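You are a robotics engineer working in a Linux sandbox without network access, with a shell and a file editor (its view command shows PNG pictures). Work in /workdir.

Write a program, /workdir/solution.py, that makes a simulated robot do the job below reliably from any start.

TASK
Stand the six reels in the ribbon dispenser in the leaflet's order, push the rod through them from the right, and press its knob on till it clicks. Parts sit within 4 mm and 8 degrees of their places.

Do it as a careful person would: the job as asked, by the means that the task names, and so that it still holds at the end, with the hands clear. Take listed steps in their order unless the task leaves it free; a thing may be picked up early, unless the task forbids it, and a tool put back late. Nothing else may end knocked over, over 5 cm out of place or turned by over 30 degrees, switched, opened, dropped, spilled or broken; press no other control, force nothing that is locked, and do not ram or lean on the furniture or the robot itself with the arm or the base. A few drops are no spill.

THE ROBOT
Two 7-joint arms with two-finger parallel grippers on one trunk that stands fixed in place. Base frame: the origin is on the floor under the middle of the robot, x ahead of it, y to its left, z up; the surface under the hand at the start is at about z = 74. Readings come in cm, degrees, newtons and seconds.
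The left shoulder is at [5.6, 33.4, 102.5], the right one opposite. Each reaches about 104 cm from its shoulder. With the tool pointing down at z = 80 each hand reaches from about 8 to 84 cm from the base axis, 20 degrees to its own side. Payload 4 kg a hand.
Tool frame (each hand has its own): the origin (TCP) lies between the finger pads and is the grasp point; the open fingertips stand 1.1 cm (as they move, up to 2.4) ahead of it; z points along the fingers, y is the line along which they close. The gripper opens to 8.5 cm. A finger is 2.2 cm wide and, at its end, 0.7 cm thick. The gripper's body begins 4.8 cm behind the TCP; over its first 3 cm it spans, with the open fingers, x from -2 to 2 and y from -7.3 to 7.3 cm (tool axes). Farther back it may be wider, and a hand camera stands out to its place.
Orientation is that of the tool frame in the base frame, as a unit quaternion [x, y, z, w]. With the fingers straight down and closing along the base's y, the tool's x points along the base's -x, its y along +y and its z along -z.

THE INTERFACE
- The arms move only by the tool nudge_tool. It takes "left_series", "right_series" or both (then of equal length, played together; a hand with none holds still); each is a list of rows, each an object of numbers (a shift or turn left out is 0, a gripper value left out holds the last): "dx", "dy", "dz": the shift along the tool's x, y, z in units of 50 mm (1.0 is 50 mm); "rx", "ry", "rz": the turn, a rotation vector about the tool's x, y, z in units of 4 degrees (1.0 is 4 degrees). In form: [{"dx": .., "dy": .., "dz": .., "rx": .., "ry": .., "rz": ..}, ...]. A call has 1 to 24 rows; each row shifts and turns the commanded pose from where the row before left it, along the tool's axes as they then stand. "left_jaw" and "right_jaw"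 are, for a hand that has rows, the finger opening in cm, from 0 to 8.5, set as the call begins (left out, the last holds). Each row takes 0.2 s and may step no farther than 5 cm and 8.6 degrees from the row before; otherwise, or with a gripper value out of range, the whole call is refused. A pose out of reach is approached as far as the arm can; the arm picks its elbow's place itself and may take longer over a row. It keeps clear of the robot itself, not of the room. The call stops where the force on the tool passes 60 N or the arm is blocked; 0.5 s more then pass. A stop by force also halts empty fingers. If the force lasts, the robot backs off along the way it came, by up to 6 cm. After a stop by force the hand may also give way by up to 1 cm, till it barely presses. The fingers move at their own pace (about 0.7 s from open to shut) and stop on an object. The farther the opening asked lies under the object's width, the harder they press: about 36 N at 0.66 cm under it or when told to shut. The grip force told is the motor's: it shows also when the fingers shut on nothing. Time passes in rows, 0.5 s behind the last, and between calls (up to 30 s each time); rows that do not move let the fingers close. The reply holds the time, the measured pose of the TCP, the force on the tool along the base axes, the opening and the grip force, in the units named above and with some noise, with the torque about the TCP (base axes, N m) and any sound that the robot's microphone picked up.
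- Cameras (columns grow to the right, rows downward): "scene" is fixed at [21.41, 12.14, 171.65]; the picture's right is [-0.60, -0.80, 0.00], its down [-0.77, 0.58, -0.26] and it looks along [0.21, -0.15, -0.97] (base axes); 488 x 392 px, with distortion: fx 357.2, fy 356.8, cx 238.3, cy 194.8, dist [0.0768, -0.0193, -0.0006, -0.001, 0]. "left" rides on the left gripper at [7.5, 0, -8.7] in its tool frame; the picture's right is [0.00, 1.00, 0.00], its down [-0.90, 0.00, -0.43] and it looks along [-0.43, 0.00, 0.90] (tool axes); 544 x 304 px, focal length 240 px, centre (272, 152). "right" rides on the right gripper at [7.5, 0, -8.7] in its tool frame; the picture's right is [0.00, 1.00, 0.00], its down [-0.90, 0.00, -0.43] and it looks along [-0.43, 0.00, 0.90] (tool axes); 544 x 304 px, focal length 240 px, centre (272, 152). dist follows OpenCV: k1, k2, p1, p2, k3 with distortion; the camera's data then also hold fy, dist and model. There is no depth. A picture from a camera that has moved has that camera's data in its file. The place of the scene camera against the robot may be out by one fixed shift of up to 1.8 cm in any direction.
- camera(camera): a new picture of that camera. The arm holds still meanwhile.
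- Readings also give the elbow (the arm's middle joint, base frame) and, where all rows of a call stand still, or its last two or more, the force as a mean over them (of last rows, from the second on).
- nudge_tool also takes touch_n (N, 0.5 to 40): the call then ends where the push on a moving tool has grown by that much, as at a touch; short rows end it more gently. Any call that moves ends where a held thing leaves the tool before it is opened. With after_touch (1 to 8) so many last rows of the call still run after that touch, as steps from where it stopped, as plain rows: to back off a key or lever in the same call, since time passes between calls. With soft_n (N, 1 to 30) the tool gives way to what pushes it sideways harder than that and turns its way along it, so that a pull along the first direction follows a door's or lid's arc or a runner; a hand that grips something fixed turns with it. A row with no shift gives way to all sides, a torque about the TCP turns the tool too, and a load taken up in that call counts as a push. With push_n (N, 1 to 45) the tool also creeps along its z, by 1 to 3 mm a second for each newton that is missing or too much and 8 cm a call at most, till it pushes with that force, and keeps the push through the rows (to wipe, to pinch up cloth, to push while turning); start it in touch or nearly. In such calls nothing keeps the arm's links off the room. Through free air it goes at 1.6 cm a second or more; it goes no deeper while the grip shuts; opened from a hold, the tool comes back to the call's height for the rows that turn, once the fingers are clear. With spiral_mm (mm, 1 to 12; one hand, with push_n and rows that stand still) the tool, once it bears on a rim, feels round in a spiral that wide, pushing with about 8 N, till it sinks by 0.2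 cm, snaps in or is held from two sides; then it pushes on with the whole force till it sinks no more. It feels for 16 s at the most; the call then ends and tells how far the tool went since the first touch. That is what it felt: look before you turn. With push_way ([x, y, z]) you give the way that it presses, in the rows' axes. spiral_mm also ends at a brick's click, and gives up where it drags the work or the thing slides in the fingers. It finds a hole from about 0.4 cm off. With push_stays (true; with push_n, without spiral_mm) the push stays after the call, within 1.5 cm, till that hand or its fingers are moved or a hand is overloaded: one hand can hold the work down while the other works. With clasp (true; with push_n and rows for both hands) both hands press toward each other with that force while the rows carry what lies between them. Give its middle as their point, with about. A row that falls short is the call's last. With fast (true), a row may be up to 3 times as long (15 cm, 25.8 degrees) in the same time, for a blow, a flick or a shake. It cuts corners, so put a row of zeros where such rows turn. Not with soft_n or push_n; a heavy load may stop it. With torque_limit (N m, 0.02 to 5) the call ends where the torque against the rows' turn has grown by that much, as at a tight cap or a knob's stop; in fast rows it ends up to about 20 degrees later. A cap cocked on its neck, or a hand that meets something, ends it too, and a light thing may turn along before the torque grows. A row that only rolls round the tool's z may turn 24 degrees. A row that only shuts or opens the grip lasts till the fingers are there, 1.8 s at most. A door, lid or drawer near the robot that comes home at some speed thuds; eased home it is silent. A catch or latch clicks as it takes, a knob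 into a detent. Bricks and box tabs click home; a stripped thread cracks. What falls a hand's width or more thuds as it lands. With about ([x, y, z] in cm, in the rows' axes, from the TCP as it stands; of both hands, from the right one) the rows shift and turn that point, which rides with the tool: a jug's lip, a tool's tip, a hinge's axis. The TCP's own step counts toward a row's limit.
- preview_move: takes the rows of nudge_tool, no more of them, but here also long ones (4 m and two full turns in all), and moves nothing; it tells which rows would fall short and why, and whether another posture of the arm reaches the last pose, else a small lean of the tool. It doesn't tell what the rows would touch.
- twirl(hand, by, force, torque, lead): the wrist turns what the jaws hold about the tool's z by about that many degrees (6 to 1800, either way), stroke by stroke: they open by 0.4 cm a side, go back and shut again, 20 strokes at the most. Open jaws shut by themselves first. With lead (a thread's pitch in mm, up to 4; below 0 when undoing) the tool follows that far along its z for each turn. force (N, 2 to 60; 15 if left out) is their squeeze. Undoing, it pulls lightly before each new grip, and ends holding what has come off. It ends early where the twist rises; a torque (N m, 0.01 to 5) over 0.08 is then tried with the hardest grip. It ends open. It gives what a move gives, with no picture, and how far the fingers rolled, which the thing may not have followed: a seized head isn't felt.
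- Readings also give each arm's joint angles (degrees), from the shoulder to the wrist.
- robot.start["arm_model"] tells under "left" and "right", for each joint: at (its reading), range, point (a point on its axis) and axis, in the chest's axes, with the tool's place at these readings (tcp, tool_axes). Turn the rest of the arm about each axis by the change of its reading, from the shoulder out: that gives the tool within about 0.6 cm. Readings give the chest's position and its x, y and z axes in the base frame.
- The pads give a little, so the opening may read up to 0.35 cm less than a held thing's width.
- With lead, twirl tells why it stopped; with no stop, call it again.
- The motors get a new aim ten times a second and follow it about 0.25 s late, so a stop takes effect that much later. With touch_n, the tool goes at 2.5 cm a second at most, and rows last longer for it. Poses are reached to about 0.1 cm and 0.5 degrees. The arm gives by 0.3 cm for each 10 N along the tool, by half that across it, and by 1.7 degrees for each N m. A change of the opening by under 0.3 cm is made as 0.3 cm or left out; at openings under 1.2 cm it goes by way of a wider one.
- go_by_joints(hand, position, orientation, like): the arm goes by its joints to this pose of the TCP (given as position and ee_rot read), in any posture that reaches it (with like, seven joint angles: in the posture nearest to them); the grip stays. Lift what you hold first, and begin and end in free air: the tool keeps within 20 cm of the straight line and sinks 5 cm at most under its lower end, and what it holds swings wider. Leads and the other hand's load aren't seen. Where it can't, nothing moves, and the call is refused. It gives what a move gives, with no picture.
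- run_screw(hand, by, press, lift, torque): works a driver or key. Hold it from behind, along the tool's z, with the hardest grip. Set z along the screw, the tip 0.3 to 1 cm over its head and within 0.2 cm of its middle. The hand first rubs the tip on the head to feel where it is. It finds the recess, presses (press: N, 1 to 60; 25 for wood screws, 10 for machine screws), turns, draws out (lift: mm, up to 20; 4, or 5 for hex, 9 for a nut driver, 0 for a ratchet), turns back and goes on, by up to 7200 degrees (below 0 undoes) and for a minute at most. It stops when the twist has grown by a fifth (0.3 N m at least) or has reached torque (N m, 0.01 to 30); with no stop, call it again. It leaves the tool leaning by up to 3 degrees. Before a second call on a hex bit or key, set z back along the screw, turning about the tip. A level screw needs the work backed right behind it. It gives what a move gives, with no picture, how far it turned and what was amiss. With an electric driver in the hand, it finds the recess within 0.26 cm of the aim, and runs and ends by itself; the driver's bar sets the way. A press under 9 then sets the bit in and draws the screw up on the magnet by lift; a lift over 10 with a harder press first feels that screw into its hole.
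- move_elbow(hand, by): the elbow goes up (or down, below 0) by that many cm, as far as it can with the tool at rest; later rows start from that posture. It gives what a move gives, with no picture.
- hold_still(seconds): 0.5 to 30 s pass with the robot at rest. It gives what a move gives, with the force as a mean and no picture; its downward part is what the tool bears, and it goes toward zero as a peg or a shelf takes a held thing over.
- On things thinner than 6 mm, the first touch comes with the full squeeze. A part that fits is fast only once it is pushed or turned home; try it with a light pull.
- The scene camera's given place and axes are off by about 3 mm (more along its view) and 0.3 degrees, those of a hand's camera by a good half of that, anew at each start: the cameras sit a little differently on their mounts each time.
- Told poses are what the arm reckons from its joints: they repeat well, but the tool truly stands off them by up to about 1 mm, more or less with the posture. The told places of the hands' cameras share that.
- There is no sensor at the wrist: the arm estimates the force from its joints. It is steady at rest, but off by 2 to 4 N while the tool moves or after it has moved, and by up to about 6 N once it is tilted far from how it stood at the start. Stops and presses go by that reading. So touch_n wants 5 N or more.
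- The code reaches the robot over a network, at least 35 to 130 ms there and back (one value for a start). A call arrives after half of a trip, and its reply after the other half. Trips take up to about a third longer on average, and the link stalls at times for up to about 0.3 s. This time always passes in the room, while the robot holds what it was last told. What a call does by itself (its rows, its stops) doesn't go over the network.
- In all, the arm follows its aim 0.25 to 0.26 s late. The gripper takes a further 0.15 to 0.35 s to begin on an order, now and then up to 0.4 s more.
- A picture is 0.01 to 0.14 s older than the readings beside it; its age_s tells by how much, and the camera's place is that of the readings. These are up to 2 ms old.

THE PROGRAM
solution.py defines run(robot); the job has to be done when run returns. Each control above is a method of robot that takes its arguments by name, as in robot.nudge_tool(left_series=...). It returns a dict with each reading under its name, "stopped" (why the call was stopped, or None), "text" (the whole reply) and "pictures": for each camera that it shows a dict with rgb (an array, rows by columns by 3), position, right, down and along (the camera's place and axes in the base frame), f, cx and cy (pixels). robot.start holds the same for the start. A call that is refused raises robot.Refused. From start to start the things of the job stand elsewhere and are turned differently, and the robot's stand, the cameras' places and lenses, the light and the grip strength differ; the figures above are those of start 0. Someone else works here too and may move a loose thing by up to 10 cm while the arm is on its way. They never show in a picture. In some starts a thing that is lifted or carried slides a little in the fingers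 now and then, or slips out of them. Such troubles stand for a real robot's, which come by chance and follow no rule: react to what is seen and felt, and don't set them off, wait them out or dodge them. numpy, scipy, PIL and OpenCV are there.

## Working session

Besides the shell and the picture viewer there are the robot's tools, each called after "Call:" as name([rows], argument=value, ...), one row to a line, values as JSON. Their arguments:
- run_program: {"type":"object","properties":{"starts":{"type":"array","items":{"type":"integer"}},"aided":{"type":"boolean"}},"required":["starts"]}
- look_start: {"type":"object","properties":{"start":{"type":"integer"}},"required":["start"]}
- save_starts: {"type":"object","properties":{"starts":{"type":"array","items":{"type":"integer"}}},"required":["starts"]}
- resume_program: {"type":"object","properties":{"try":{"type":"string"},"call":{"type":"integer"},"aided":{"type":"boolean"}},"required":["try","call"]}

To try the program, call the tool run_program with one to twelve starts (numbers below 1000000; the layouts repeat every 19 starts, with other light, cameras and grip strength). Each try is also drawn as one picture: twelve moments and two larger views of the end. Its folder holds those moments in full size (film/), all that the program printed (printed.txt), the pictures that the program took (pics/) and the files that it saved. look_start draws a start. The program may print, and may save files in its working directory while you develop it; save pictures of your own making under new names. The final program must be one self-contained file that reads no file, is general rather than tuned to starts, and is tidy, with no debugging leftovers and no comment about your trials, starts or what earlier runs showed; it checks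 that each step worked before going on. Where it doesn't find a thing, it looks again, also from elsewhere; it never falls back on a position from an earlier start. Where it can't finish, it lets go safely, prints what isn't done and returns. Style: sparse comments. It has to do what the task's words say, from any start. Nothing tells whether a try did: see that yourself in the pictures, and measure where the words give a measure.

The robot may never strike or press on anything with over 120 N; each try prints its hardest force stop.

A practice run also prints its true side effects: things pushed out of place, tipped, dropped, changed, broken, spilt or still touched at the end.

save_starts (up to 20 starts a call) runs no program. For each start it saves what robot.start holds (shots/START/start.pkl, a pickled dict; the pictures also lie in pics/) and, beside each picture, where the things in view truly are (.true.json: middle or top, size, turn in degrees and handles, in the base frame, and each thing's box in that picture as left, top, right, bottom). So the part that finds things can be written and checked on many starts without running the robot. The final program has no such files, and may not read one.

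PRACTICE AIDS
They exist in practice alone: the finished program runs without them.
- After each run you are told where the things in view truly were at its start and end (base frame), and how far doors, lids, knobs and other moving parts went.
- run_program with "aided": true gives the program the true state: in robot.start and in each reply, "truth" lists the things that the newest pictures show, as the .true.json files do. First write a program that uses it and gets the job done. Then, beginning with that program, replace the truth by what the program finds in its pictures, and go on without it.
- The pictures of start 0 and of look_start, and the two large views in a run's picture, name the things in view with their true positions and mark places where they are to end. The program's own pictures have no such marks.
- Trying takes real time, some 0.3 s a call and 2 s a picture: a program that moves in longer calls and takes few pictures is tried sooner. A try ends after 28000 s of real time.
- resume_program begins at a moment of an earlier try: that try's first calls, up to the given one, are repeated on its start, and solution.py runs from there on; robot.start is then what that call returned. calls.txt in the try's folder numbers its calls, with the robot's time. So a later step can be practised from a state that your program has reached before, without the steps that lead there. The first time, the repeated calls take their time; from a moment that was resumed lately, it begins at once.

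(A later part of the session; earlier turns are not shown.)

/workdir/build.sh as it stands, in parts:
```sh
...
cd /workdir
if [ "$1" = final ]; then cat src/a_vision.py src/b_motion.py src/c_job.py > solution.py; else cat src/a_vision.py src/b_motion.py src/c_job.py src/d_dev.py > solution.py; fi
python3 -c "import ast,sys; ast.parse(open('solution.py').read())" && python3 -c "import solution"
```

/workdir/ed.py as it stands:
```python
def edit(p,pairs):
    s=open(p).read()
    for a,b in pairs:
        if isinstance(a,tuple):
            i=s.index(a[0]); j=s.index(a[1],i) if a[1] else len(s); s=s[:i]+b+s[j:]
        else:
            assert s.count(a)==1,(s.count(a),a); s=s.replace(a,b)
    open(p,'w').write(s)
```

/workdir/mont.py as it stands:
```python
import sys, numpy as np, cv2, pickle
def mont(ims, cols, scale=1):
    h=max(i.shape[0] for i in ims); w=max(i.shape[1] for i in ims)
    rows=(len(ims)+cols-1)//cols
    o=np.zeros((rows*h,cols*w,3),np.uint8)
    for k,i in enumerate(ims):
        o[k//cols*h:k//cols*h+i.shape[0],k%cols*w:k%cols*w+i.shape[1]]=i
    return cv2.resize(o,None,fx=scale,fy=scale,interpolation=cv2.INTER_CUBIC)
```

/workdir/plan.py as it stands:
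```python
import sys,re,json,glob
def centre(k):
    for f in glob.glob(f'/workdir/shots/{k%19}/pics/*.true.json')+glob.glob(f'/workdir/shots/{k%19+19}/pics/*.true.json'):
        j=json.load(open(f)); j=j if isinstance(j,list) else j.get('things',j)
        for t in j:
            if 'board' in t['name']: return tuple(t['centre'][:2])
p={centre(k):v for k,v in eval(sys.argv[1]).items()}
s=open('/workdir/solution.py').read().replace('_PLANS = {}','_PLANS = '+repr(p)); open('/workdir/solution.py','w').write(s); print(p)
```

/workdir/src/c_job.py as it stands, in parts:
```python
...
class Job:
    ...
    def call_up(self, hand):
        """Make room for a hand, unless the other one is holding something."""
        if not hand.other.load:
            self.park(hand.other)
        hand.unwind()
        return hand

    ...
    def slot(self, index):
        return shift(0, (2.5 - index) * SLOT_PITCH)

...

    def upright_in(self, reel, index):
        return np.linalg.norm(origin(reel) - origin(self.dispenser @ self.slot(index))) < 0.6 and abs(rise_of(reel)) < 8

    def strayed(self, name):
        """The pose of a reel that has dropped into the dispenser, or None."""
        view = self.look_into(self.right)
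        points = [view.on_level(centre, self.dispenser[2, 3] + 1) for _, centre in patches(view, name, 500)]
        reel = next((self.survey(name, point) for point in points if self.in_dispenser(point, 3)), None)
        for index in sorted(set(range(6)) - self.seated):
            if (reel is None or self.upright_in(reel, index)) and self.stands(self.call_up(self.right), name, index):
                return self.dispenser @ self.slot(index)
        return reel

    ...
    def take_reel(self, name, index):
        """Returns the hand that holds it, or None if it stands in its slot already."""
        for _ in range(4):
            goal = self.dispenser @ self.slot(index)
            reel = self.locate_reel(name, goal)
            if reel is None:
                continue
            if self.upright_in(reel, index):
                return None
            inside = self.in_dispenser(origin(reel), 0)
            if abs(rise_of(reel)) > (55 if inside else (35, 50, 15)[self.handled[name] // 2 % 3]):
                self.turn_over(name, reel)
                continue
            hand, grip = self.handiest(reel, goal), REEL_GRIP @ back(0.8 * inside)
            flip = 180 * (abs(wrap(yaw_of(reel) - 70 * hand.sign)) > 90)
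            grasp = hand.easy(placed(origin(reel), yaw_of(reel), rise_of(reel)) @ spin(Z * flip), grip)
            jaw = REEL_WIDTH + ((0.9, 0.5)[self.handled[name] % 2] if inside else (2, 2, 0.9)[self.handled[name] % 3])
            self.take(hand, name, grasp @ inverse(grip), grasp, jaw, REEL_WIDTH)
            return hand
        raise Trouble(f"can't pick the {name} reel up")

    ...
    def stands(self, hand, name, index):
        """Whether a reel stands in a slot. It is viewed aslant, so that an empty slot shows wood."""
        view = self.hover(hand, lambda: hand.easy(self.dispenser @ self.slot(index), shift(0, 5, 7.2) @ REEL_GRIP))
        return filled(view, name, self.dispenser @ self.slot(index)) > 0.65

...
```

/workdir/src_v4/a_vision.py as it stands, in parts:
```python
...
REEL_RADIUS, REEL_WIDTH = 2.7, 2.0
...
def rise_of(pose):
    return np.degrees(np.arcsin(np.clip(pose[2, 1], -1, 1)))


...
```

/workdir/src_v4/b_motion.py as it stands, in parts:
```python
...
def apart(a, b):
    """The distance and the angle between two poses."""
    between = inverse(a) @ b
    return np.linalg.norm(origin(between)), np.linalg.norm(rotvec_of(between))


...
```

```bash
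cd /workdir && for s in 14 7 16; do echo == $s; grep -n -A40 DROP runs/034_start$s/log.txt | cut -c1-220 | grep -v follow_disp | head -42; done; cat ov.py
```

```text
== 14
38:DROP yellow [56.   -9.21 84.55] yaw 2.1 rise 75.3
39-      !50 ['stopped in row 1 (right hand): the held thing left the tool; the commanded pose is now the measured one'] [0.6, 7.1, -7.9, 104.2, 1.1, 68.7, 81.2] [-46.6, 104.9, -90.8, 89.9, 35.2, 48.9, 166.4]
40-Setback: the yellow has slipped out of the right hand.
41-[50] put_back left
42-[51] put_back right
43-[52] search_dispenser right
44-   find_dispenser (v15) ([ 56.01 -11.15  78.45] yaw -0.1 rise 0.0, 0.91) TRUE [56.0, -11.2, 77.3] -90.0 0
45-   spot v15 white None TRUE [56.1, -2.7, 78.5] 0.0 90
46-   spot v15 brown [ 37.67 -29.29  77.25] yaw 0.1 rise 0.0 TRUE [37.7, -29.3, 77.3] 0.0 90
47-   spot v15 pink [37.65  0.08 77.25] yaw 0.5 rise -0.0 TRUE [37.6, -0.1, 77.3] 0.0 90
48-   spot v15 purple [37.65  5.23 77.25] yaw 2.9 rise -0.0 TRUE [37.6, 5.1, 77.3] 0.0 90
49-   spot v15 teal None TRUE [56.2, -6.1, 78.5] 0.0 90
50-   spot v15 yellow None TRUE [56.0, -11.7, 78.7] -68.0 26
51-   spot v15 knob [45.35  5.69 75.65] yaw 24.7 rise 90.0 TRUE [45.3, 5.4, 76.2] 160.0 93
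52-   spot v15 rod [45.49 -5.43 75.54] yaw -0.1 rise 0.0 TRUE [45.5, -19.1, 76.6] -180.0 90
53-[55] straighten
55-[57] stand_reel 2
57-   survey yellow [ 56.09 -11.65  78.53] yaw -176.3 rise 68.1 TRUE [56.0, -11.7, 78.7] -68.0 26
58-[65] turn_over yellow [ 56.09 -11.65  78.53] yaw -176.3 rise 68.1
59-[68] take left yellow
60-      !71 ["stopped in row 4 (left hand): the force on the tool changed by as much as was asked; the commanded pose now lies on the row's line, as far along as the tool got"] [36.4, 52.5, 9.8, 77.3, -44.9, 44.0, -92.7
61-Setback: the fingers met something beside the yellow.
62-[72] put_back left
63-[73] put_back right
64-[74] search_dispenser right
65-   find_dispenser (v21) ([56.09 -9.64 78.45] yaw 1.6 rise 0.0, 0.88) TRUE [56.1, -9.6, 77.3] -88.0 0
66-   spot v21 white None TRUE [56.0, -1.2, 78.5] 2.0 90
67-   spot v21 brown [ 37.69 -29.32  77.25] yaw -0.2 rise 0.0 TRUE [37.7, -29.3, 77.3] 0.0 90
68-   spot v21 pink [37.6   0.05 77.25] yaw 4.6 rise -0.0 TRUE [37.6, -0.1, 77.3] 0.0 90
69-   spot v21 purple [37.6   5.2  77.25] yaw 1.6 rise -0.0 TRUE [37.6, 5.1, 77.3] 0.0 90
70-   spot v21 teal None TRUE [56.0, -4.6, 78.5] 2.0 90
71-   spot v21 yellow None TRUE [56.1, -10.2, 78.7] -67.0 25
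72-   spot v21 knob [45.31  5.68 75.65] yaw 23.6 rise 90.0 TRUE [45.3, 5.4, 76.2] 160.0 93
73-   spot v21 rod [45.44 -5.28 75.88] yaw 0.1 rise 0.3 TRUE [45.5, -19.1, 76.6] -180.0 90
74-[78] straighten
76-[80] stand_reel 2
78-   survey yellow [ 56.23 -10.16  78.57] yaw 176.5 rise 69.0 TRUE [56.1, -10.2, 78.7] -67.0 25
== 7
28:DROP white [72.6  -5.64 83.74] yaw 0.5 rise 0.4
29-Setback: the white has slipped out of the right hand.
30-[33] put_back left
31-[34] put_back right
32-[35] search_dispenser right
33-   find_dispenser (v10) ([ 72.57 -14.22  78.46] yaw 0.5 rise 0.0, 0.85) TRUE [72.5, -14.2, 77.3] -90.0 0
34-   spot v10 white None TRUE [72.6, -5.7, 78.4] -180.0 90
35-   spot v10 brown [ 56.66 -32.02  77.26] yaw 0.4 rise 0.0 TRUE [56.6, -32.0, 77.3] 1.0 90
36-   spot v10 pink [56.45 -2.67 77.26] yaw 3.3 rise -0.0 TRUE [56.3, -2.8, 77.3] 1.0 90
37-   spot v10 purple [56.38  2.51 77.26] yaw 5.1 rise -0.0 TRUE [56.3, 2.4, 77.3] 1.0 90
38-   spot v10 teal [56.29  7.59 77.26] yaw 2.4 rise 0.0 TRUE [56.2, 7.6, 77.3] 1.0 90
39-   spot v10 yellow [ 56.82 -42.35  77.26] yaw 2.3 rise -0.0 TRUE [56.7, -42.4, 77.3] 1.0 90
40-   spot v10 knob [64.18  3.05 75.66] yaw 71.8 rise 90.0 TRUE [64.0, 2.7, 76.2] 160.0 93
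41-   spot v10 rod [64.47 -7.97 75.84] yaw 0.6 rise 0.2 TRUE [64.3, -21.7, 76.6] -179.0 90
42-[37] straighten
44-[39] stand_reel 0
46-   survey white [72.39 -4.97 78.89] yaw 10.2 rise 17.1 TRUE [72.6, -5.7, 78.4] -180.0 90
47-[48] take right white
48-   grip white 2.32 34.80
49-Setback: missed the white.
50-[54] put_back left
51-[55] put_back right
52-[56] search_dispenser right
53-   find_dispenser (v16) ([ 72.9  -14.16  78.46] yaw 2.3 rise 0.0, 0.91) TRUE [72.9, -14.2, 77.3] -88.0 0
54-   spot v16 white None TRUE [72.6, -5.8, 78.4] -176.0 90
55-   spot v16 brown [ 56.67 -31.95  77.26] yaw 0.3 rise 0.0 TRUE [56.6, -32.0, 77.3] 1.0 90
56-   spot v16 pink [56.39 -2.62 77.26] yaw 2.8 rise -0.0 TRUE [56.3, -2.8, 77.3] 1.0 90
57-   spot v16 purple [56.31  2.55 77.26] yaw 5.6 rise -0.0 TRUE [56.3, 2.4, 77.3] 1.0 90
58-   spot v16 teal [56.24  7.65 77.26] yaw 1.2 rise 0.0 TRUE [56.2, 7.6, 77.3] 1.0 90
59-   spot v16 yellow [ 56.79 -42.27  77.26] yaw 0.1 rise -0.0 TRUE [56.7, -42.4, 77.3] 1.0 90
60-   spot v16 knob [64.18  3.09 75.66] yaw 69.7 rise 90.0 TRUE [64.0, 2.7, 76.2] 160.0 93
61-   spot v16 rod [64.38 -7.81 76.  ] yaw 0.7 rise 0.4 TRUE [64.3, -21.7, 76.6] -179.0 90
62-[58] straighten
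64-[60] stand_reel 0
66-   survey white [72.47 -5.21 78.81] yaw 11.8 rise 12.1 TRUE [72.6, -5.8, 78.4] -176.0 90
67-[70] take right white
68-   grip white 2.20 33.30
== 16
60:DROP purple [ 61.83 -11.24  83.74] yaw -0.9 rise 20.0
61-Setback: the purple has slipped out of the right hand.
62-[109] put_back left
63-[110] put_back right
64-[111] search_dispenser right
65-   find_dispenser (v28) ([61.97 -2.79 78.45] yaw -1.2 rise 0.0, 0.87) TRUE [61.9, -2.8, 77.3] -91.0 0
66-   spot v28 white None TRUE [62.2, 5.6, 78.5] -1.0 90
67-   spot v28 brown None TRUE [61.9, -8.0, 78.5] -1.0 90
68-   spot v28 pink None TRUE [61.8, -4.6, 78.5] 179.0 90
69-   spot v28 purple None TRUE [61.7, -12.1, 79.5] -86.0 57
70-   spot v28 teal None TRUE [62.1, 2.3, 78.5] -1.0 90
71-   spot v28 yellow None TRUE [62.0, -1.2, 78.5] -1.0 90
72-   spot v28 knob [52.89  6.67 75.65] yaw 42.4 rise 90.0 TRUE [52.8, 6.3, 76.2] 159.0 93
73-   spot v28 rod [52.84 -4.24 75.9 ] yaw -0.8 rise 0.3 TRUE [52.5, -18.1, 76.6] 179.0 90
74-[113] straighten
76-   find_dispenser (v29) ([61.94 -2.78 78.45] yaw -1.2 rise 0.0, 0.74) TRUE [61.9, -2.8, 77.3] -91.0 0
77-[115] stand_reel 5
79-   find_dispenser (v30) ([61.91 -2.78 78.45] yaw -1.1 rise 0.0, 0.80) TRUE [61.9, -2.8, 77.3] -91.0 0
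80-   survey purple [ 61.73 -12.09  79.47] yaw -0.5 rise 33.0 TRUE [61.7, -12.1, 79.5] -86.0 57
81-[123] take right purple
82-      !125 ["stopped in row 7 (right hand): the force on the tool changed by as much as was asked; the commanded pose now lies on the row's line, as far along as the tool got"] [16.7, 6.1, 11.8, 105.1, -1.3, 68.6, 85.
83-Setback: the fingers met something beside the purple.
84-[126] put_back left
85-[127] put_back right
86-[128] search_dispenser right
87-   find_dispenser (v34) ([61.92 -2.8  78.45] yaw -1.1 rise 0.0, 0.84) TRUE [61.9, -2.8, 77.3] -91.0 0
88-   spot v34 white None TRUE [62.2, 5.6, 78.5] -1.0 90
89-   spot v34 brown None TRUE [61.9, -8.0, 78.5] -1.0 90
90-   spot v34 pink None TRUE [61.8, -4.6, 78.5] 179.0 90
91-   spot v34 purple None TRUE [61.7, -12.1, 79.5] -86.0 57
92-   spot v34 teal None TRUE [62.1, 2.3, 78.5] -1.0 90
93-   spot v34 yellow None TRUE [62.0, -1.2, 78.5] -1.0 90
94-   spot v34 knob [52.84  6.64 75.65] yaw 69.4 rise 90.0 TRUE [52.8, 6.3, 76.2] 159.0 93
95-   spot v34 rod [52.78 -4.36 75.69] yaw -0.8 rise 0.1 TRUE [52.5, -18.1, 76.6] 179.0 90
96-[130] straighten
98-   find_dispenser (v35) ([61.94 -2.78 78.45] yaw -1.2 rise 0.0, 0.71) TRUE [61.9, -2.8, 77.3] -91.0 0
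99-[132] stand_reel 5
import sys,pickle,glob,time,json
import numpy as np, cv2
from mont import mont
_src=''.join(open(f'/workdir/src/{n}.py').read() for n in ('a_vision','b_motion','c_job'))
exec(compile(_src,'sol','exec'),globals())
np.set_printoptions(suppress=True,precision=2,linewidth=200)
_L={}
def log(run):
    if run not in _L: _L[run]=pickle.load(open(glob.glob(f'/workdir/runs/{run:03d}_*/views.pkl' if isinstance(run,int) else '/workdir/runs/%03d_start%d/views.pkl'%tuple(map(int,run.split('.'))))[0],'rb'))
    return _L[run]
def V(run,n,bal=True):
    e=log(run)[n]; p=dict(e['pic']); p['rgb']=cv2.imdecode(p['rgb'],1)
    v=View(p,e['tool'],e['mount'],e['opening']); v.e=e; v.raw=p['rgb']
    if bal and e['board'] is not None: v.balance(e['board'],e['mat'])
    return v
def true(v,key):
    for n,t in v.e['truth'].items():
        if key in n and 'leaflet' not in n and not (key=='rod' and 'knob' in n) and not (key=='dispenser' and 'rod' in n): return t
COL=dict(teal=(200,200,0),purple=(255,0,130),pink=(200,150,255),red=(0,0,255),brown=(30,70,140),yellow=(0,255,255),brass=(0,140,0),white=(255,255,255))
def paint(v,tints=('white','brass','teal','purple','pink','red','brown','yellow')):
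    o=np.zeros(v.rgb.shape)
    for t in tints:
        m=v.map(t)[...,None]; o=o*(1-m)+m*np.array(COL[t])
    return o.astype(np.uint8)
def draw(v,items=(),s=2,mask=False,base=None,label=None):
    im=v.raw[:,:,::-1].copy() if base is None else base.copy()
    if mask: im[v.free==0,2]=np.minimum(im[v.free==0,2],200)+50
    im=cv2.resize(im,None,fx=s,fy=s,interpolation=cv2.INTER_CUBIC)
    for sh,pose,*bl in items:
        for part in sh.parts:
            for q in seen_outline(v,sh,part,pose,*bl)[1]: cv2.circle(im,tuple(((q+.5)*s*16).astype(int)),12,(0,255,0),-1,cv2.LINE_AA,4)
    if label is not None: cv2.putText(im,str(label),(5,15),0,.5,(0,255,255))
    return im
def save(ims,cols=2,name='m1',scale=1): cv2.imwrite(f'/workdir/pics/{name}.png',mont(ims,cols,scale))
if __name__=='__main__':
    r=sys.argv[1]; r=r if '.' in r else int(r); ns=[int(a) for a in sys.argv[2:] if a!='p']
    if 'p' in sys.argv: save(sum(([draw(V(r,n),s=1.5,label=n),draw(V(r,n),s=1.5,base=paint(V(r,n)))] for n in ns),[]))
    else: save([draw(V(r,n),s=1,label=n) for n in ns],3)
```

```bash
cd /workdir && grep -n "follow_disp" runs/034_start7/log.txt | head -12 | cut -c1-150; python3 ov.py 34.7 p 12 13 14 15
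```

```text
19:   follow_dispenser (v6) ([ 75.5  -11.7   78.46] yaw -8.6 rise 0.0, 0.85) TRUE [75.5, -11.7, 77.3] -99.0 0
22:   follow_dispenser (v7) ([ 72.55 -14.24  78.46] yaw 0.5 rise 0.0, 0.82) TRUE [72.5, -14.2, 77.3] -90.0 0
27:   follow_dispenser (v9) ([ 72.55 -14.21  78.46] yaw 0.5 rise 0.0, 0.93) TRUE [72.5, -14.2, 77.3] -90.0 0
43:   follow_dispenser (v11) ([ 72.56 -14.18  78.46] yaw 0.4 rise 0.0, 0.85) TRUE [72.5, -14.2, 77.3] -90.0 0
45:   follow_dispenser (v12) ([ 72.53 -14.22  78.46] yaw 0.5 rise -0.0, 0.92) TRUE [72.5, -14.2, 77.3] -90.0 0
63:   follow_dispenser (v17) ([ 72.89 -14.24  78.46] yaw 2.4 rise 0.0, 0.86) TRUE [72.9, -14.2, 77.3] -88.0 0
65:   follow_dispenser (v18) ([ 72.9  -14.24  78.46] yaw 2.4 rise 0.0, 0.88) TRUE [72.9, -14.2, 77.3] -88.0 0
83:   follow_dispenser (v23) ([ 73.34 -14.03  78.46] yaw 5.2 rise 0.0, 0.83) TRUE [73.3, -14.1, 77.3] -85.0 0
85:   follow_dispenser (v24) ([ 73.35 -14.05  78.46] yaw 5.1 rise 0.0, 0.88) TRUE [73.3, -14.1, 77.3] -85.0 0
103:   follow_dispenser (v29) ([ 73.63 -13.87  78.46] yaw 6.9 rise 0.0, 0.89) TRUE [73.6, -13.9, 77.3] -83.0 0
106:   follow_dispenser (v30) ([ 73.75 -13.91  78.46] yaw 0.6 rise -0.0, 0.82) TRUE [73.7, -13.9, 77.3] -89.0 0
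108:   follow_dispenser (v31) ([ 73.74 -13.89  78.46] yaw 0.6 rise 0.0, 0.92) TRUE [73.7, -13.9, 77.3] -89.0 0
```

View /workdir/pics/m1.png

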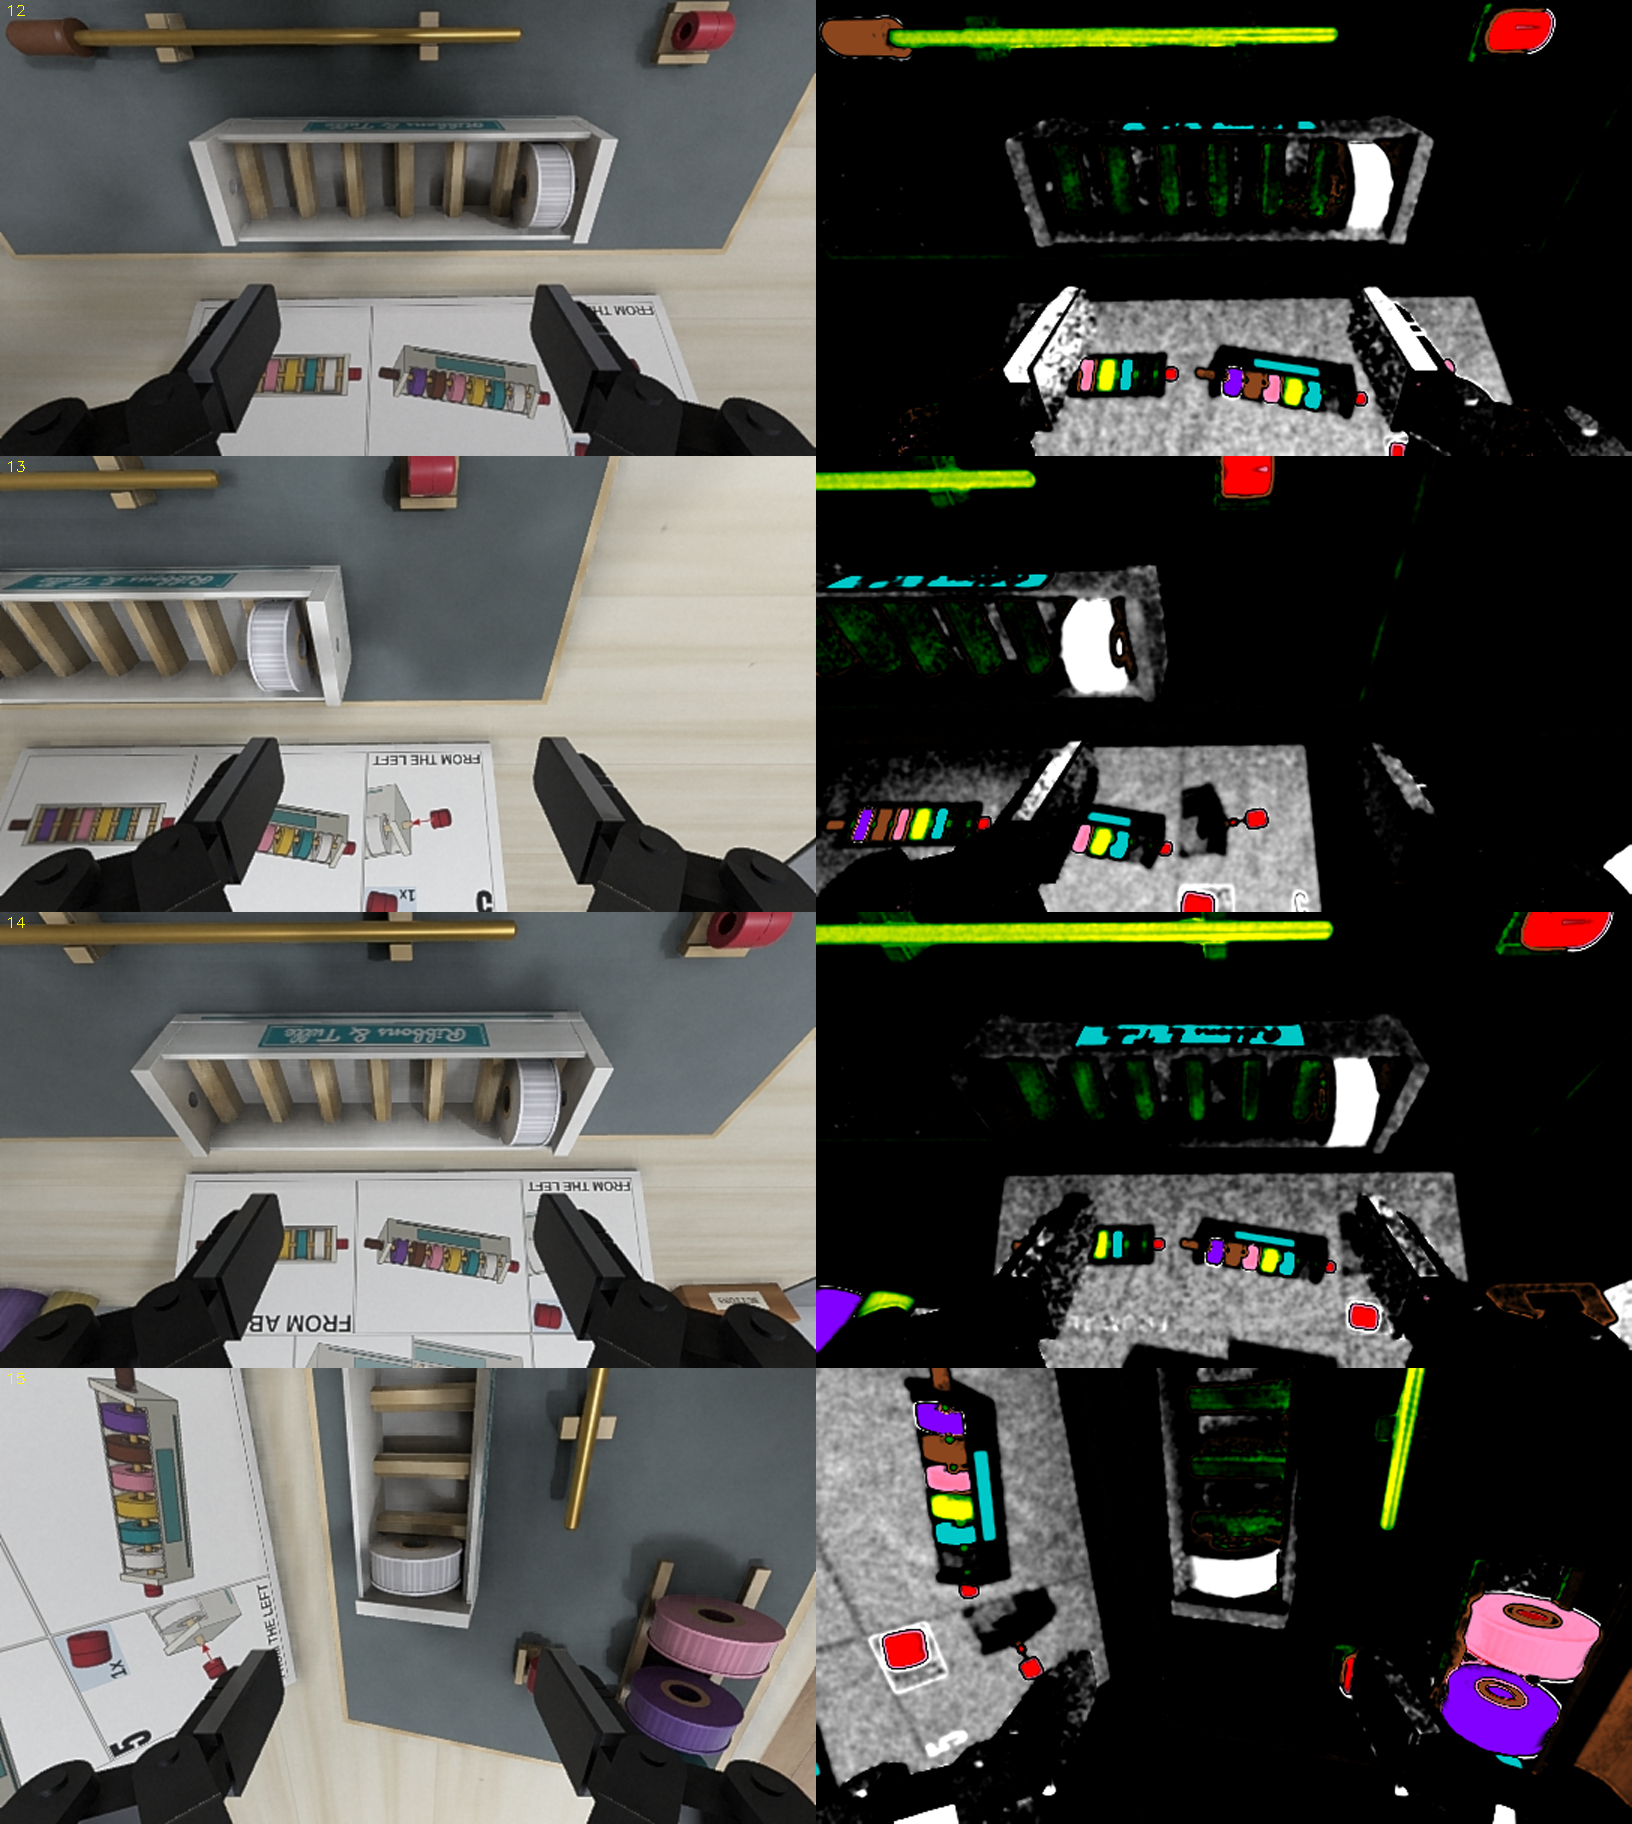

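```bash
cd /workdir && cat > e12.py <<'EOF'
from ed import edit
edit('src/c_job.py', [
(('''    def upright_in(self, reel, index):''', '''    def strayed(self, name):'''), ''),
('''            if (reel is None or self.upright_in(reel, index)) and self.stands(self.call_up(self.right), name, index):
''','''            # A reel that leans less than 20 degrees falls back upright.
            fits = reel is None or apart(reel, self.dispenser @ self.slot(index))[0] < 1.1 and abs(rise_of(reel)) < 20
            if fits and self.stands(self.call_up(self.right), name, index):
'''),
('''            if self.upright_in(reel, index):
''','''            if np.allclose(reel, self.dispenser @ self.slot(index)):
'''),
('''grasp, jaw, REEL_WIDTH)
''','''grasp, jaw, REEL_WIDTH, leeway=3 if inside else 1)
'''),
])
EOF
python3 e12.py && ./build.sh && python3 plan.py "{14:[('yellow',2,1,(0,1.2,0))], 3:[('teal',2,1,(1.5,0.8,0))], 7:[('white',3,0.3,0)], 9:[('white',2,1,(0,-1.7,0))], 11:[('pink',2,1,(-2.5,0,0))], 16:[('purple',3,0.2,20)], 2:[('brown',2,1,(0,2.5,0))], 4:[('purple',2,1,(0,3,0))]}"
```

```text
{(47.0, -14.7): [('yellow', 2, 1, (0, 1.2, 0))], (36.7, -9.6): [('teal', 2, 1, (1.5, 0.8, 0))], (65.8, -17.3): [('white', 3, 0.3, 0)], (52.8, -16.2): [('white', 2, 1, (0, -1.7, 0))], (37.5, -16.1): [('pink', 2, 1, (-2.5, 0, 0))], (54.1, -13.8): [('purple', 3, 0.2, 20)], (44.1, -12.4): [('brown', 2, 1, (0, 2.5, 0))], (38.4, -16.0): [('purple', 2, 1, (0, 3, 0))]}
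```

Call:
run_program(starts=[14,3,7,9,11,16,2,4], aided=true)

```text
start 14: the program ran to its end; ended at 283 s after 150 calls; force stops 0; side effects: none; picture: runs/035_start14/film.png
truly, at the start (base frame, cm): ribbon dispenser middle [56.0, -11.2, 77.3], turned -90.0 degrees; white tulle reel middle [37.7, -34.5, 77.3], turned 0.0 degrees; teal tulle reel middle [37.6, 10.3, 77.3], turned 0.0 degrees; yellow satin reel middle [37.8, -39.7, 77.3], turned 0.0 degrees; pink lace reel middle [37.6, -0.1, 77.3], turned 0.0 degrees; brown velvet reel middle [37.7, -29.3, 77.3], turned 0.0 degrees; purple satin reel middle [37.6, 5.1, 77.3], turned 0.0 degrees; dispenser rod middle [45.5, -19.1, 76.6], turned -180.0 degrees; rod knob middle [45.3, 5.4, 76.2], turned 160.0 degrees; reel project board middle [47.0, -14.7, 75.3], turned -90.0 degrees; dispenser leaflet middle [79.1, -8.7, 87.3], turned -95.0 degrees
truly, at the end (base frame, cm): ribbon dispenser middle [56.2, -10.0, 77.3], turned -92.0 degrees; white tulle reel middle [56.3, -1.4, 78.4], turned -2.0 degrees; teal tulle reel middle [56.2, -4.9, 78.5], turned -2.0 degrees; yellow satin reel middle [56.2, -10.5, 78.7], turned -90.0 degrees; pink lace reel middle [37.6, -0.1, 77.3], turned 0.0 degrees; brown velvet reel middle [37.7, -29.3, 77.3], turned 0.0 degrees; purple satin reel middle [37.6, 5.1, 77.3], turned 0.0 degrees; dispenser rod middle [45.5, -19.1, 76.6], turned -180.0 degrees; rod knob middle [45.3, 5.4, 76.2], turned 160.0 degrees
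48: DROP yellow [56.   -8.17 84.5 ] yaw 0.2 rise 0.2
50: Setback: the yellow has slipped out of the right hand.
71: Setback: the fingers met something beside the yellow.
95: Setback: the fingers met something beside the yellow.
119: Setback: the fingers met something beside the yellow.
143: Setback: the fingers met something beside the yellow.
149: Not done: the reel for slot 3, the reel for slot 4, the reel for slot 5, the reel for slot 6, the rod, the knob.
BAD knob-rod 24.5 cpu 17 views 39 END NOT DONE

start 3: the program ran to its end; ended at 298 s after 148 calls; force stops 0; side effects: none; picture: runs/035_start3/film.png
truly, at the start (base frame, cm): ribbon dispenser middle [46.7, -5.3, 77.3], turned 75.0 degrees; white tulle reel middle [27.0, -29.3, 77.3], turned -1.0 degrees; teal tulle reel middle [27.7, 15.5, 77.3], turned -1.0 degrees; yellow satin reel middle [27.0, -34.5, 77.3], turned -1.0 degrees; pink lace reel middle [27.5, 5.1, 77.3], turned -1.0 degrees; brown velvet reel middle [27.1, -24.1, 77.3], turned -1.0 degrees; purple satin reel middle [27.6, 10.3, 77.3], turned -1.0 degrees; dispenser rod middle [35.0, -14.0, 76.6], turned 179.0 degrees; rod knob middle [35.3, 10.5, 76.2], turned 159.0 degrees; reel project board middle [36.7, -9.6, 75.3], turned -91.0 degrees; dispenser leaflet middle [67.8, -19.9, 87.3], turned -93.0 degrees
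truly, at the end (base frame, cm): ribbon dispenser middle [46.4, -3.9, 77.3], turned -88.0 degrees; white tulle reel middle [46.1, 3.4, 78.7], turned -113.0 degrees; teal tulle reel middle [46.3, -2.2, 78.7], turned -142.0 degrees; yellow satin reel middle [27.0, -34.5, 77.3], turned -1.0 degrees; pink lace reel middle [27.5, 5.1, 77.3], turned -1.0 degrees; brown velvet reel middle [27.1, -24.1, 77.3], turned -1.0 degrees; purple satin reel middle [27.6, 10.3, 77.3], turned -1.0 degrees; dispenser rod middle [35.0, -14.0, 76.6], turned 179.0 degrees; rod knob middle [35.3, 10.5, 76.2], turned 159.0 degrees
46: DROP teal [48.41  0.51 84.47] yaw -1.4 rise -0.2
48: Setback: the teal has slipped out of the right hand.
71: Setback: the fingers met something beside the teal.
93: Setback: the fingers met something beside the teal.
116: Setback: the fingers met something beside the teal.
141: Setback: the fingers met something beside the teal.
147: Not done: the reel for slot 2, the reel for slot 3, the reel for slot 4, the reel for slot 5, the reel for slot 6, the rod, the knob.
BAD knob-rod 24.51 cpu 17 views 37 END NOT DONE

start 7: the program ran to its end; ended at 361 s after 210 calls; force stops 0; side effects: none; picture: runs/035_start7/film.png
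truly, at the start (base frame, cm): ribbon dispenser middle [75.5, -11.7, 77.3], turned -99.0 degrees; white tulle reel middle [56.6, -37.2, 77.3], turned 1.0 degrees; teal tulle reel middle [56.2, 7.6, 77.3], turned 1.0 degrees; yellow satin reel middle [56.7, -42.4, 77.3], turned 1.0 degrees; pink lace reel middle [56.3, -2.8, 77.3], turned 1.0 degrees; brown velvet reel middle [56.6, -32.0, 77.3], turned 1.0 degrees; purple satin reel middle [56.3, 2.4, 77.3], turned 1.0 degrees; dispenser rod middle [64.3, -21.7, 76.6], turned -179.0 degrees; rod knob middle [64.0, 2.7, 76.2], turned 160.0 degrees; reel project board middle [65.8, -17.3, 75.3], turned -89.0 degrees
truly, at the end (base frame, cm): ribbon dispenser middle [72.4, -14.3, 77.3], turned -90.0 degrees; white tulle reel middle [72.5, -5.9, 78.4], turned 0.0 degrees; teal tulle reel middle [72.5, -9.2, 78.5], turned 0.0 degrees; yellow satin reel middle [72.2, -12.6, 78.5], turned -180.0 degrees; pink lace reel middle [72.5, -16.0, 78.5], turned 0.0 degrees; brown velvet reel middle [72.3, -19.5, 78.5], turned -180.0 degrees; purple satin reel middle [72.5, -22.8, 78.5], turned 0.0 degrees; dispenser rod middle [72.4, -15.5, 78.4], turned -180.0 degrees; rod knob middle [72.4, -1.4, 78.4], turned -180.0 degrees
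31: DROP white [72.3  -5.9  83.48] yaw 0.3 rise -0.1
33: Setback: the white has slipped out of the right hand.
209: Done.
GOOD knob-rod 14.1 cpu 14 views 51 END snapped

start 9: the program ran to its end; ended at 944 s after 519 calls; force stops 0; side effects: none; picture: runs/035_start9/film.png
truly, at the start (base frame, cm): ribbon dispenser middle [63.7, -5.4, 77.3], turned -89.0 degrees; white tulle reel middle [42.4, -35.5, 77.3], turned -3.0 degrees; teal tulle reel middle [44.8, 9.3, 77.3], turned -3.0 degrees; yellow satin reel middle [42.2, -40.7, 77.3], turned -3.0 degrees; pink lace reel middle [44.2, -1.1, 77.3], turned -3.0 degrees; brown velvet reel middle [42.7, -30.3, 77.3], turned -3.0 degrees; purple satin reel middle [44.5, 4.1, 77.3], turned -3.0 degrees; dispenser rod middle [51.0, -20.5, 76.6], turned 177.0 degrees; rod knob middle [52.2, 3.9, 76.2], turned 157.0 degrees; reel project board middle [52.8, -16.2, 75.3], turned -93.0 degrees
truly, at the end (base frame, cm): ribbon dispenser middle [63.7, -5.4, 77.3], turned -89.0 degrees; white tulle reel middle [63.7, -2.3, 78.7], turned -97.0 degrees; teal tulle reel middle [44.8, 9.3, 77.3], turned -3.0 degrees; yellow satin reel middle [42.2, -40.7, 77.3], turned -3.0 degrees; pink lace reel middle [44.2, -1.1, 77.3], turned -3.0 degrees; brown velvet reel middle [42.7, -30.3, 77.3], turned -3.0 degrees; purple satin reel middle [44.5, 4.1, 77.3], turned -3.0 degrees; dispenser rod middle [51.0, -20.5, 76.6], turned 177.0 degrees; rod knob middle [52.2, 3.9, 76.2], turned 157.0 degrees
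22: DROP white [63.62  1.42 84.3 ] yaw 0.9 rise -0.3
24: Setback: the white has slipped out of the right hand.
50: Setback: missed the white.
192: Setback: missed the white.
353: Setback: can't pick the white reel up.
513: Setback: can't pick the white reel up.
518: Not done: the reel for slot 1, the reel for slot 2, the reel for slot 3, the reel for slot 4, the reel for slot 5, the reel for slot 6, the rod, the knob.
BAD knob-rod 24.43 cpu 69 views 216 END NOT DONE

start 11: the program ran to its end; ended at 339 s after 203 calls; force stops 0; side effects: none; picture: runs/035_start11/film.png
truly, at the start (base frame, cm): ribbon dispenser middle [46.5, -12.5, 77.3], turned -89.0 degrees; white tulle reel middle [28.3, -36.0, 77.3], turned 1.0 degrees; teal tulle reel middle [27.9, 8.8, 77.3], turned 1.0 degrees; yellow satin reel middle [28.4, -41.2, 77.3], turned 1.0 degrees; pink lace reel middle [28.0, -1.6, 77.3], turned 1.0 degrees; brown velvet reel middle [28.3, -30.8, 77.3], turned 1.0 degrees; purple satin reel middle [27.9, 3.6, 77.3], turned 1.0 degrees; dispenser rod middle [36.0, -20.5, 76.6], turned -179.0 degrees; rod knob middle [35.6, 3.9, 76.2], turned 160.0 degrees; reel project board middle [37.5, -16.1, 75.3], turned -89.0 degrees; dispenser leaflet middle [66.9, -16.3, 87.3], turned -98.0 degrees
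truly, at the end (base frame, cm): ribbon dispenser middle [46.6, -12.6, 77.3], turned -89.0 degrees; white tulle reel middle [46.4, -4.1, 78.5], turned -179.0 degrees; teal tulle reel middle [46.7, -7.5, 78.5], turned 1.0 degrees; yellow satin reel middle [46.5, -10.8, 78.5], turned -180.0 degrees; pink lace reel middle [46.6, -14.3, 78.5], turned 1.0 degrees; brown velvet reel middle [46.6, -17.7, 78.4], turned -179.0 degrees; purple satin reel middle [46.9, -21.0, 78.4], turned 1.0 degrees; dispenser rod middle [46.6, -13.8, 78.4], turned -179.0 degrees; rod knob middle [46.5, 0.2, 78.4], turned -179.0 degrees
61: DROP pink [ 44.09 -14.23  84.36] yaw 0.7 rise -0.1
63: Setback: the pink has slipped out of the right hand.
202: Done.
GOOD knob-rod 14.0 cpu 16 views 49 END snapped

start 16: the program ran to its end; ended at 373 s after 220 calls; force stops 0; side effects: none; picture: runs/035_start16/film.png
truly, at the start (base frame, cm): ribbon dispenser middle [61.9, -2.2, 77.3], turned -108.0 degrees; white tulle reel middle [44.5, -33.4, 77.3], turned -1.0 degrees; teal tulle reel middle [45.1, 11.4, 77.3], turned -1.0 degrees; yellow satin reel middle [44.4, -38.6, 77.3], turned -1.0 degrees; pink lace reel middle [45.0, 1.0, 77.3], turned -1.0 degrees; brown velvet reel middle [44.6, -28.2, 77.3], turned -1.0 degrees; purple satin reel middle [45.1, 6.2, 77.3], turned -1.0 degrees; dispenser rod middle [52.5, -18.1, 76.6], turned 179.0 degrees; rod knob middle [52.8, 6.3, 76.2], turned 159.0 degrees; reel project board middle [54.1, -13.8, 75.3], turned -91.0 degrees
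truly, at the end (base frame, cm): ribbon dispenser middle [62.0, -2.8, 77.3], turned -91.0 degrees; white tulle reel middle [62.3, 5.7, 78.5], turned -1.0 degrees; teal tulle reel middle [62.2, 2.2, 78.4], turned -1.0 degrees; yellow satin reel middle [61.9, -1.1, 78.4], turned 179.0 degrees; pink lace reel middle [61.9, -4.5, 78.5], turned 179.0 degrees; brown velvet reel middle [61.8, -7.8, 78.4], turned 179.0 degrees; purple satin reel middle [62.0, -11.2, 78.4], turned -1.0 degrees; dispenser rod middle [62.0, -4.0, 78.4], turned 179.0 degrees; rod knob middle [62.1, 10.0, 78.4], turned 179.0 degrees
100: DROP purple [ 61.89 -11.14  83.76] yaw -0.9 rise 19.8
102: Setback: the purple has slipped out of the right hand.
219: Done.
GOOD knob-rod 14.0 cpu 12 views 50 END snapped

start 2: the program ran to its end; ended at 330 s after 180 calls; force stops 0; side effects: none; picture: runs/035_start2/film.png
truly, at the start (base frame, cm): ribbon dispenser middle [49.3, -11.3, 77.3], turned 90.0 degrees; white tulle reel middle [34.3, -32.0, 77.3], turned -1.0 degrees; teal tulle reel middle [35.2, 12.8, 77.3], turned -1.0 degrees; yellow satin reel middle [34.3, -37.2, 77.3], turned -1.0 degrees; pink lace reel middle [35.0, 2.4, 77.3], turned -1.0 degrees; brown velvet reel middle [34.4, -26.8, 77.3], turned -1.0 degrees; purple satin reel middle [35.1, 7.6, 77.3], turned -1.0 degrees; dispenser rod middle [42.4, -16.7, 76.6], turned 179.0 degrees; rod knob middle [42.8, 7.7, 76.2], turned 159.0 degrees; dispenser leaflet middle [72.8, -13.1, 87.3], turned -90.0 degrees; reel project board middle [44.1, -12.4, 75.3], turned -91.0 degrees
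truly, at the end (base frame, cm): ribbon dispenser middle [50.8, -10.9, 77.3], turned -94.0 degrees; white tulle reel middle [51.3, -2.4, 78.5], turned -4.0 degrees; teal tulle reel middle [51.2, -5.8, 78.5], turned -4.0 degrees; yellow satin reel middle [50.8, -9.2, 78.5], turned 176.0 degrees; pink lace reel middle [50.8, -12.6, 78.4], turned -6.0 degrees; brown velvet reel middle [50.2, -17.3, 78.7], turned -102.0 degrees; purple satin reel middle [35.1, 7.6, 77.3], turned -1.0 degrees; dispenser rod middle [42.4, -16.7, 76.6], turned 179.0 degrees; rod knob middle [42.8, 7.7, 76.2], turned 159.0 degrees
85: DROP brown [ 50.7  -14.19  84.58] yaw -1.3 rise -0.5
87: Setback: the brown has slipped out of the right hand.
108: Setback: the fingers met something beside the brown.
131: Setback: the left hand was stopped: stopped in row 3 (left hand): the held thing left the tool; the commanded pose is now the measured one.
152: Setback: the fingers met something beside the brown.
173: Setback: the fingers met something beside the brown.
179: Not done: the reel for slot 5, the reel for slot 6, the rod, the knob.
BAD knob-rod 24.41 cpu 19 views 46 END NOT DONE

start 4: the program ran to its end; ended at 338 s after 194 calls; force stops 0; side effects: none; picture: runs/035_start4/film.png
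truly, at the start (base frame, cm): ribbon dispenser middle [48.4, -22.6, 77.3], turned -90.0 degrees; white tulle reel middle [28.2, -35.4, 77.3], turned -2.0 degrees; teal tulle reel middle [30.1, 9.4, 77.3], turned -2.0 degrees; yellow satin reel middle [28.0, -40.6, 77.3], turned -2.0 degrees; pink lace reel middle [29.7, -1.0, 77.3], turned -2.0 degrees; brown velvet reel middle [28.5, -30.2, 77.3], turned -2.0 degrees; purple satin reel middle [29.9, 4.2, 77.3], turned -2.0 degrees; dispenser rod middle [36.7, -20.3, 76.6], turned 178.0 degrees; rod knob middle [37.6, 4.1, 76.2], turned 157.0 degrees; dispenser leaflet middle [67.4, -25.7, 87.3], turned -89.0 degrees; reel project board middle [38.4, -16.0, 75.3], turned -92.0 degrees
truly, at the end (base frame, cm): ribbon dispenser middle [48.3, -22.6, 77.3], turned -90.0 degrees; white tulle reel middle [48.2, -14.1, 78.4], turned -180.0 degrees; teal tulle reel middle [48.4, -17.5, 78.5], turned 0.0 degrees; yellow satin reel middle [48.3, -20.9, 78.5], turned -180.0 degrees; pink lace reel middle [48.2, -24.3, 78.5], turned -180.0 degrees; brown velvet reel middle [48.2, -27.7, 78.5], turned -180.0 degrees; purple satin reel middle [48.4, -31.1, 78.5], turned 179.0 degrees; dispenser rod middle [48.3, -23.8, 78.4], turned -180.0 degrees; rod knob middle [48.2, -9.8, 78.4], turned -180.0 degrees
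87: DROP purple [ 48.53 -28.22  84.6 ] yaw 0.1 rise -0.0
89: Setback: the purple has slipped out of the right hand.
193: Done.
GOOD knob-rod 14.0 cpu 12 views 50 END snapped
```

```bash
cd /workdir && for s in 14 3 9 2; do echo == $s; grep -E "survey|grip|Setback|turn_over|DROP" runs/035_start$s/log.txt | cut -c1-160 | sed -n '/DROP/,$p' | head -14; done; python3 ov.py 35.9 p 11 12 13 14
```

```text
== 14
DROP yellow [56.   -8.17 84.5 ] yaw 0.2 rise 0.2
Setback: the yellow has slipped out of the right hand.
   survey yellow [ 56.25 -11.66  78.54] yaw -179.1 rise 60.6 TRUE [56.1, -11.7, 78.7] -87.0 34
[64] turn_over yellow [ 56.25 -11.66  78.54] yaw -179.1 rise 60.6
Setback: the fingers met something beside the yellow.
   survey yellow [ 55.97 -11.66  78.67] yaw 178.7 rise 62.1 TRUE [56.0, -11.7, 78.7] -85.0 30
[88] turn_over yellow [ 55.97 -11.66  78.67] yaw 178.7 rise 62.1
Setback: the fingers met something beside the yellow.
   survey yellow [ 56.04 -11.67  78.61] yaw -177.8 rise 63.2 TRUE [56.0, -11.7, 78.7] -85.0 30
[112] turn_over yellow [ 56.04 -11.67  78.61] yaw -177.8 rise 63.2
Setback: the fingers met something beside the yellow.
   survey yellow [ 56.37 -10.54  78.51] yaw 179.0 rise 70.4 TRUE [56.2, -10.5, 78.7] -90.0 24
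[136] turn_over yellow [ 56.37 -10.54  78.51] yaw 179.0 rise 70.4
Setback: the fingers met something beside the yellow.
== 3
DROP teal [48.41  0.51 84.47] yaw -1.4 rise -0.2
Setback: the teal has slipped out of the right hand.
   survey teal [46.97 -1.53 78.61] yaw 13.0 rise 72.2 TRUE [47.0, -1.5, 78.7] -140.0 19
[63] turn_over teal [46.97 -1.53 78.61] yaw 13.0 rise 72.2
Setback: the fingers met something beside the teal.
   survey teal [46.69 -1.58 78.64] yaw 153.3 rise 60.8 TRUE [46.7, -1.6, 78.7] -141.0 20
[87] turn_over teal [46.69 -1.58 78.64] yaw 153.3 rise 60.8
Setback: the fingers met something beside the teal.
   survey teal [46.75 -1.52 78.72] yaw 152.7 rise 61.1 TRUE [46.7, -1.6, 78.7] -141.0 21
[110] turn_over teal [46.75 -1.52 78.72] yaw 152.7 rise 61.1
Setback: the fingers met something beside the teal.
   survey teal [46.64 -1.54 78.62] yaw 12.1 rise 70.7 TRUE [46.7, -1.5, 78.7] -141.0 21
[134] turn_over teal [46.64 -1.54 78.62] yaw 12.1 rise 70.7
Setback: the fingers met something beside the teal.
== 9
DROP white [63.62  1.42 84.3 ] yaw 0.9 rise -0.3
Setback: the white has slipped out of the right hand.
   survey white None TRUE [63.7, -2.5, 78.7] -97.0 34
   grip white 1.24 0.10
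Setback: missed the white.
   survey white None TRUE [63.7, -2.3, 78.7] -97.0 7
   survey white None TRUE [63.7, -2.3, 78.7] -97.0 7
   survey white None TRUE [63.7, -2.3, 78.7] -97.0 7
   survey white None TRUE [63.7, -2.3, 78.7] -97.0 7
   survey white None TRUE [63.7, -2.3, 78.7] -97.0 7
   survey white None TRUE [63.7, -2.3, 78.7] -97.0 7
   survey white None TRUE [63.7, -2.3, 78.7] -97.0 7
   grip white 1.20 0.10
Setback: missed the white.
== 2
DROP brown [ 50.7  -14.19  84.58] yaw -1.3 rise -0.5
Setback: the brown has slipped out of the right hand.
   survey brown [ 50.7  -18.7   78.57] yaw 178.1 rise 61.1 TRUE [50.6, -18.7, 78.7] -99.0 32
[101] turn_over brown [ 50.7  -18.7   78.57] yaw 178.1 rise 61.1
Setback: the fingers met something beside the brown.
   survey brown [ 50.46 -18.73  78.59] yaw 179.1 rise 62.5 TRUE [50.4, -18.7, 78.7] -100.0 30
[124] turn_over brown [ 50.46 -18.73  78.59] yaw 179.1 rise 62.5
Setback: the left hand was stopped: stopped in row 3 (left hand): the held thing left the tool; the commanded pose is now the measured one.
   survey brown [ 50.28 -17.31  78.77] yaw 55.7 rise 79.0 TRUE [50.2, -17.3, 78.7] -102.0 5
[147] turn_over brown [ 50.28 -17.31  78.77] yaw 55.7 rise 79.0
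Setback: the fingers met something beside the brown.
   survey brown [ 50.4  -17.3   79.01] yaw -96.1 rise 74.1 TRUE [50.2, -17.3, 78.7] -102.0 5
[167] turn_over brown [ 50.4  -17.3   79.01] yaw -96.1 rise 74.1
Setback: the fingers met something beside the brown.
```

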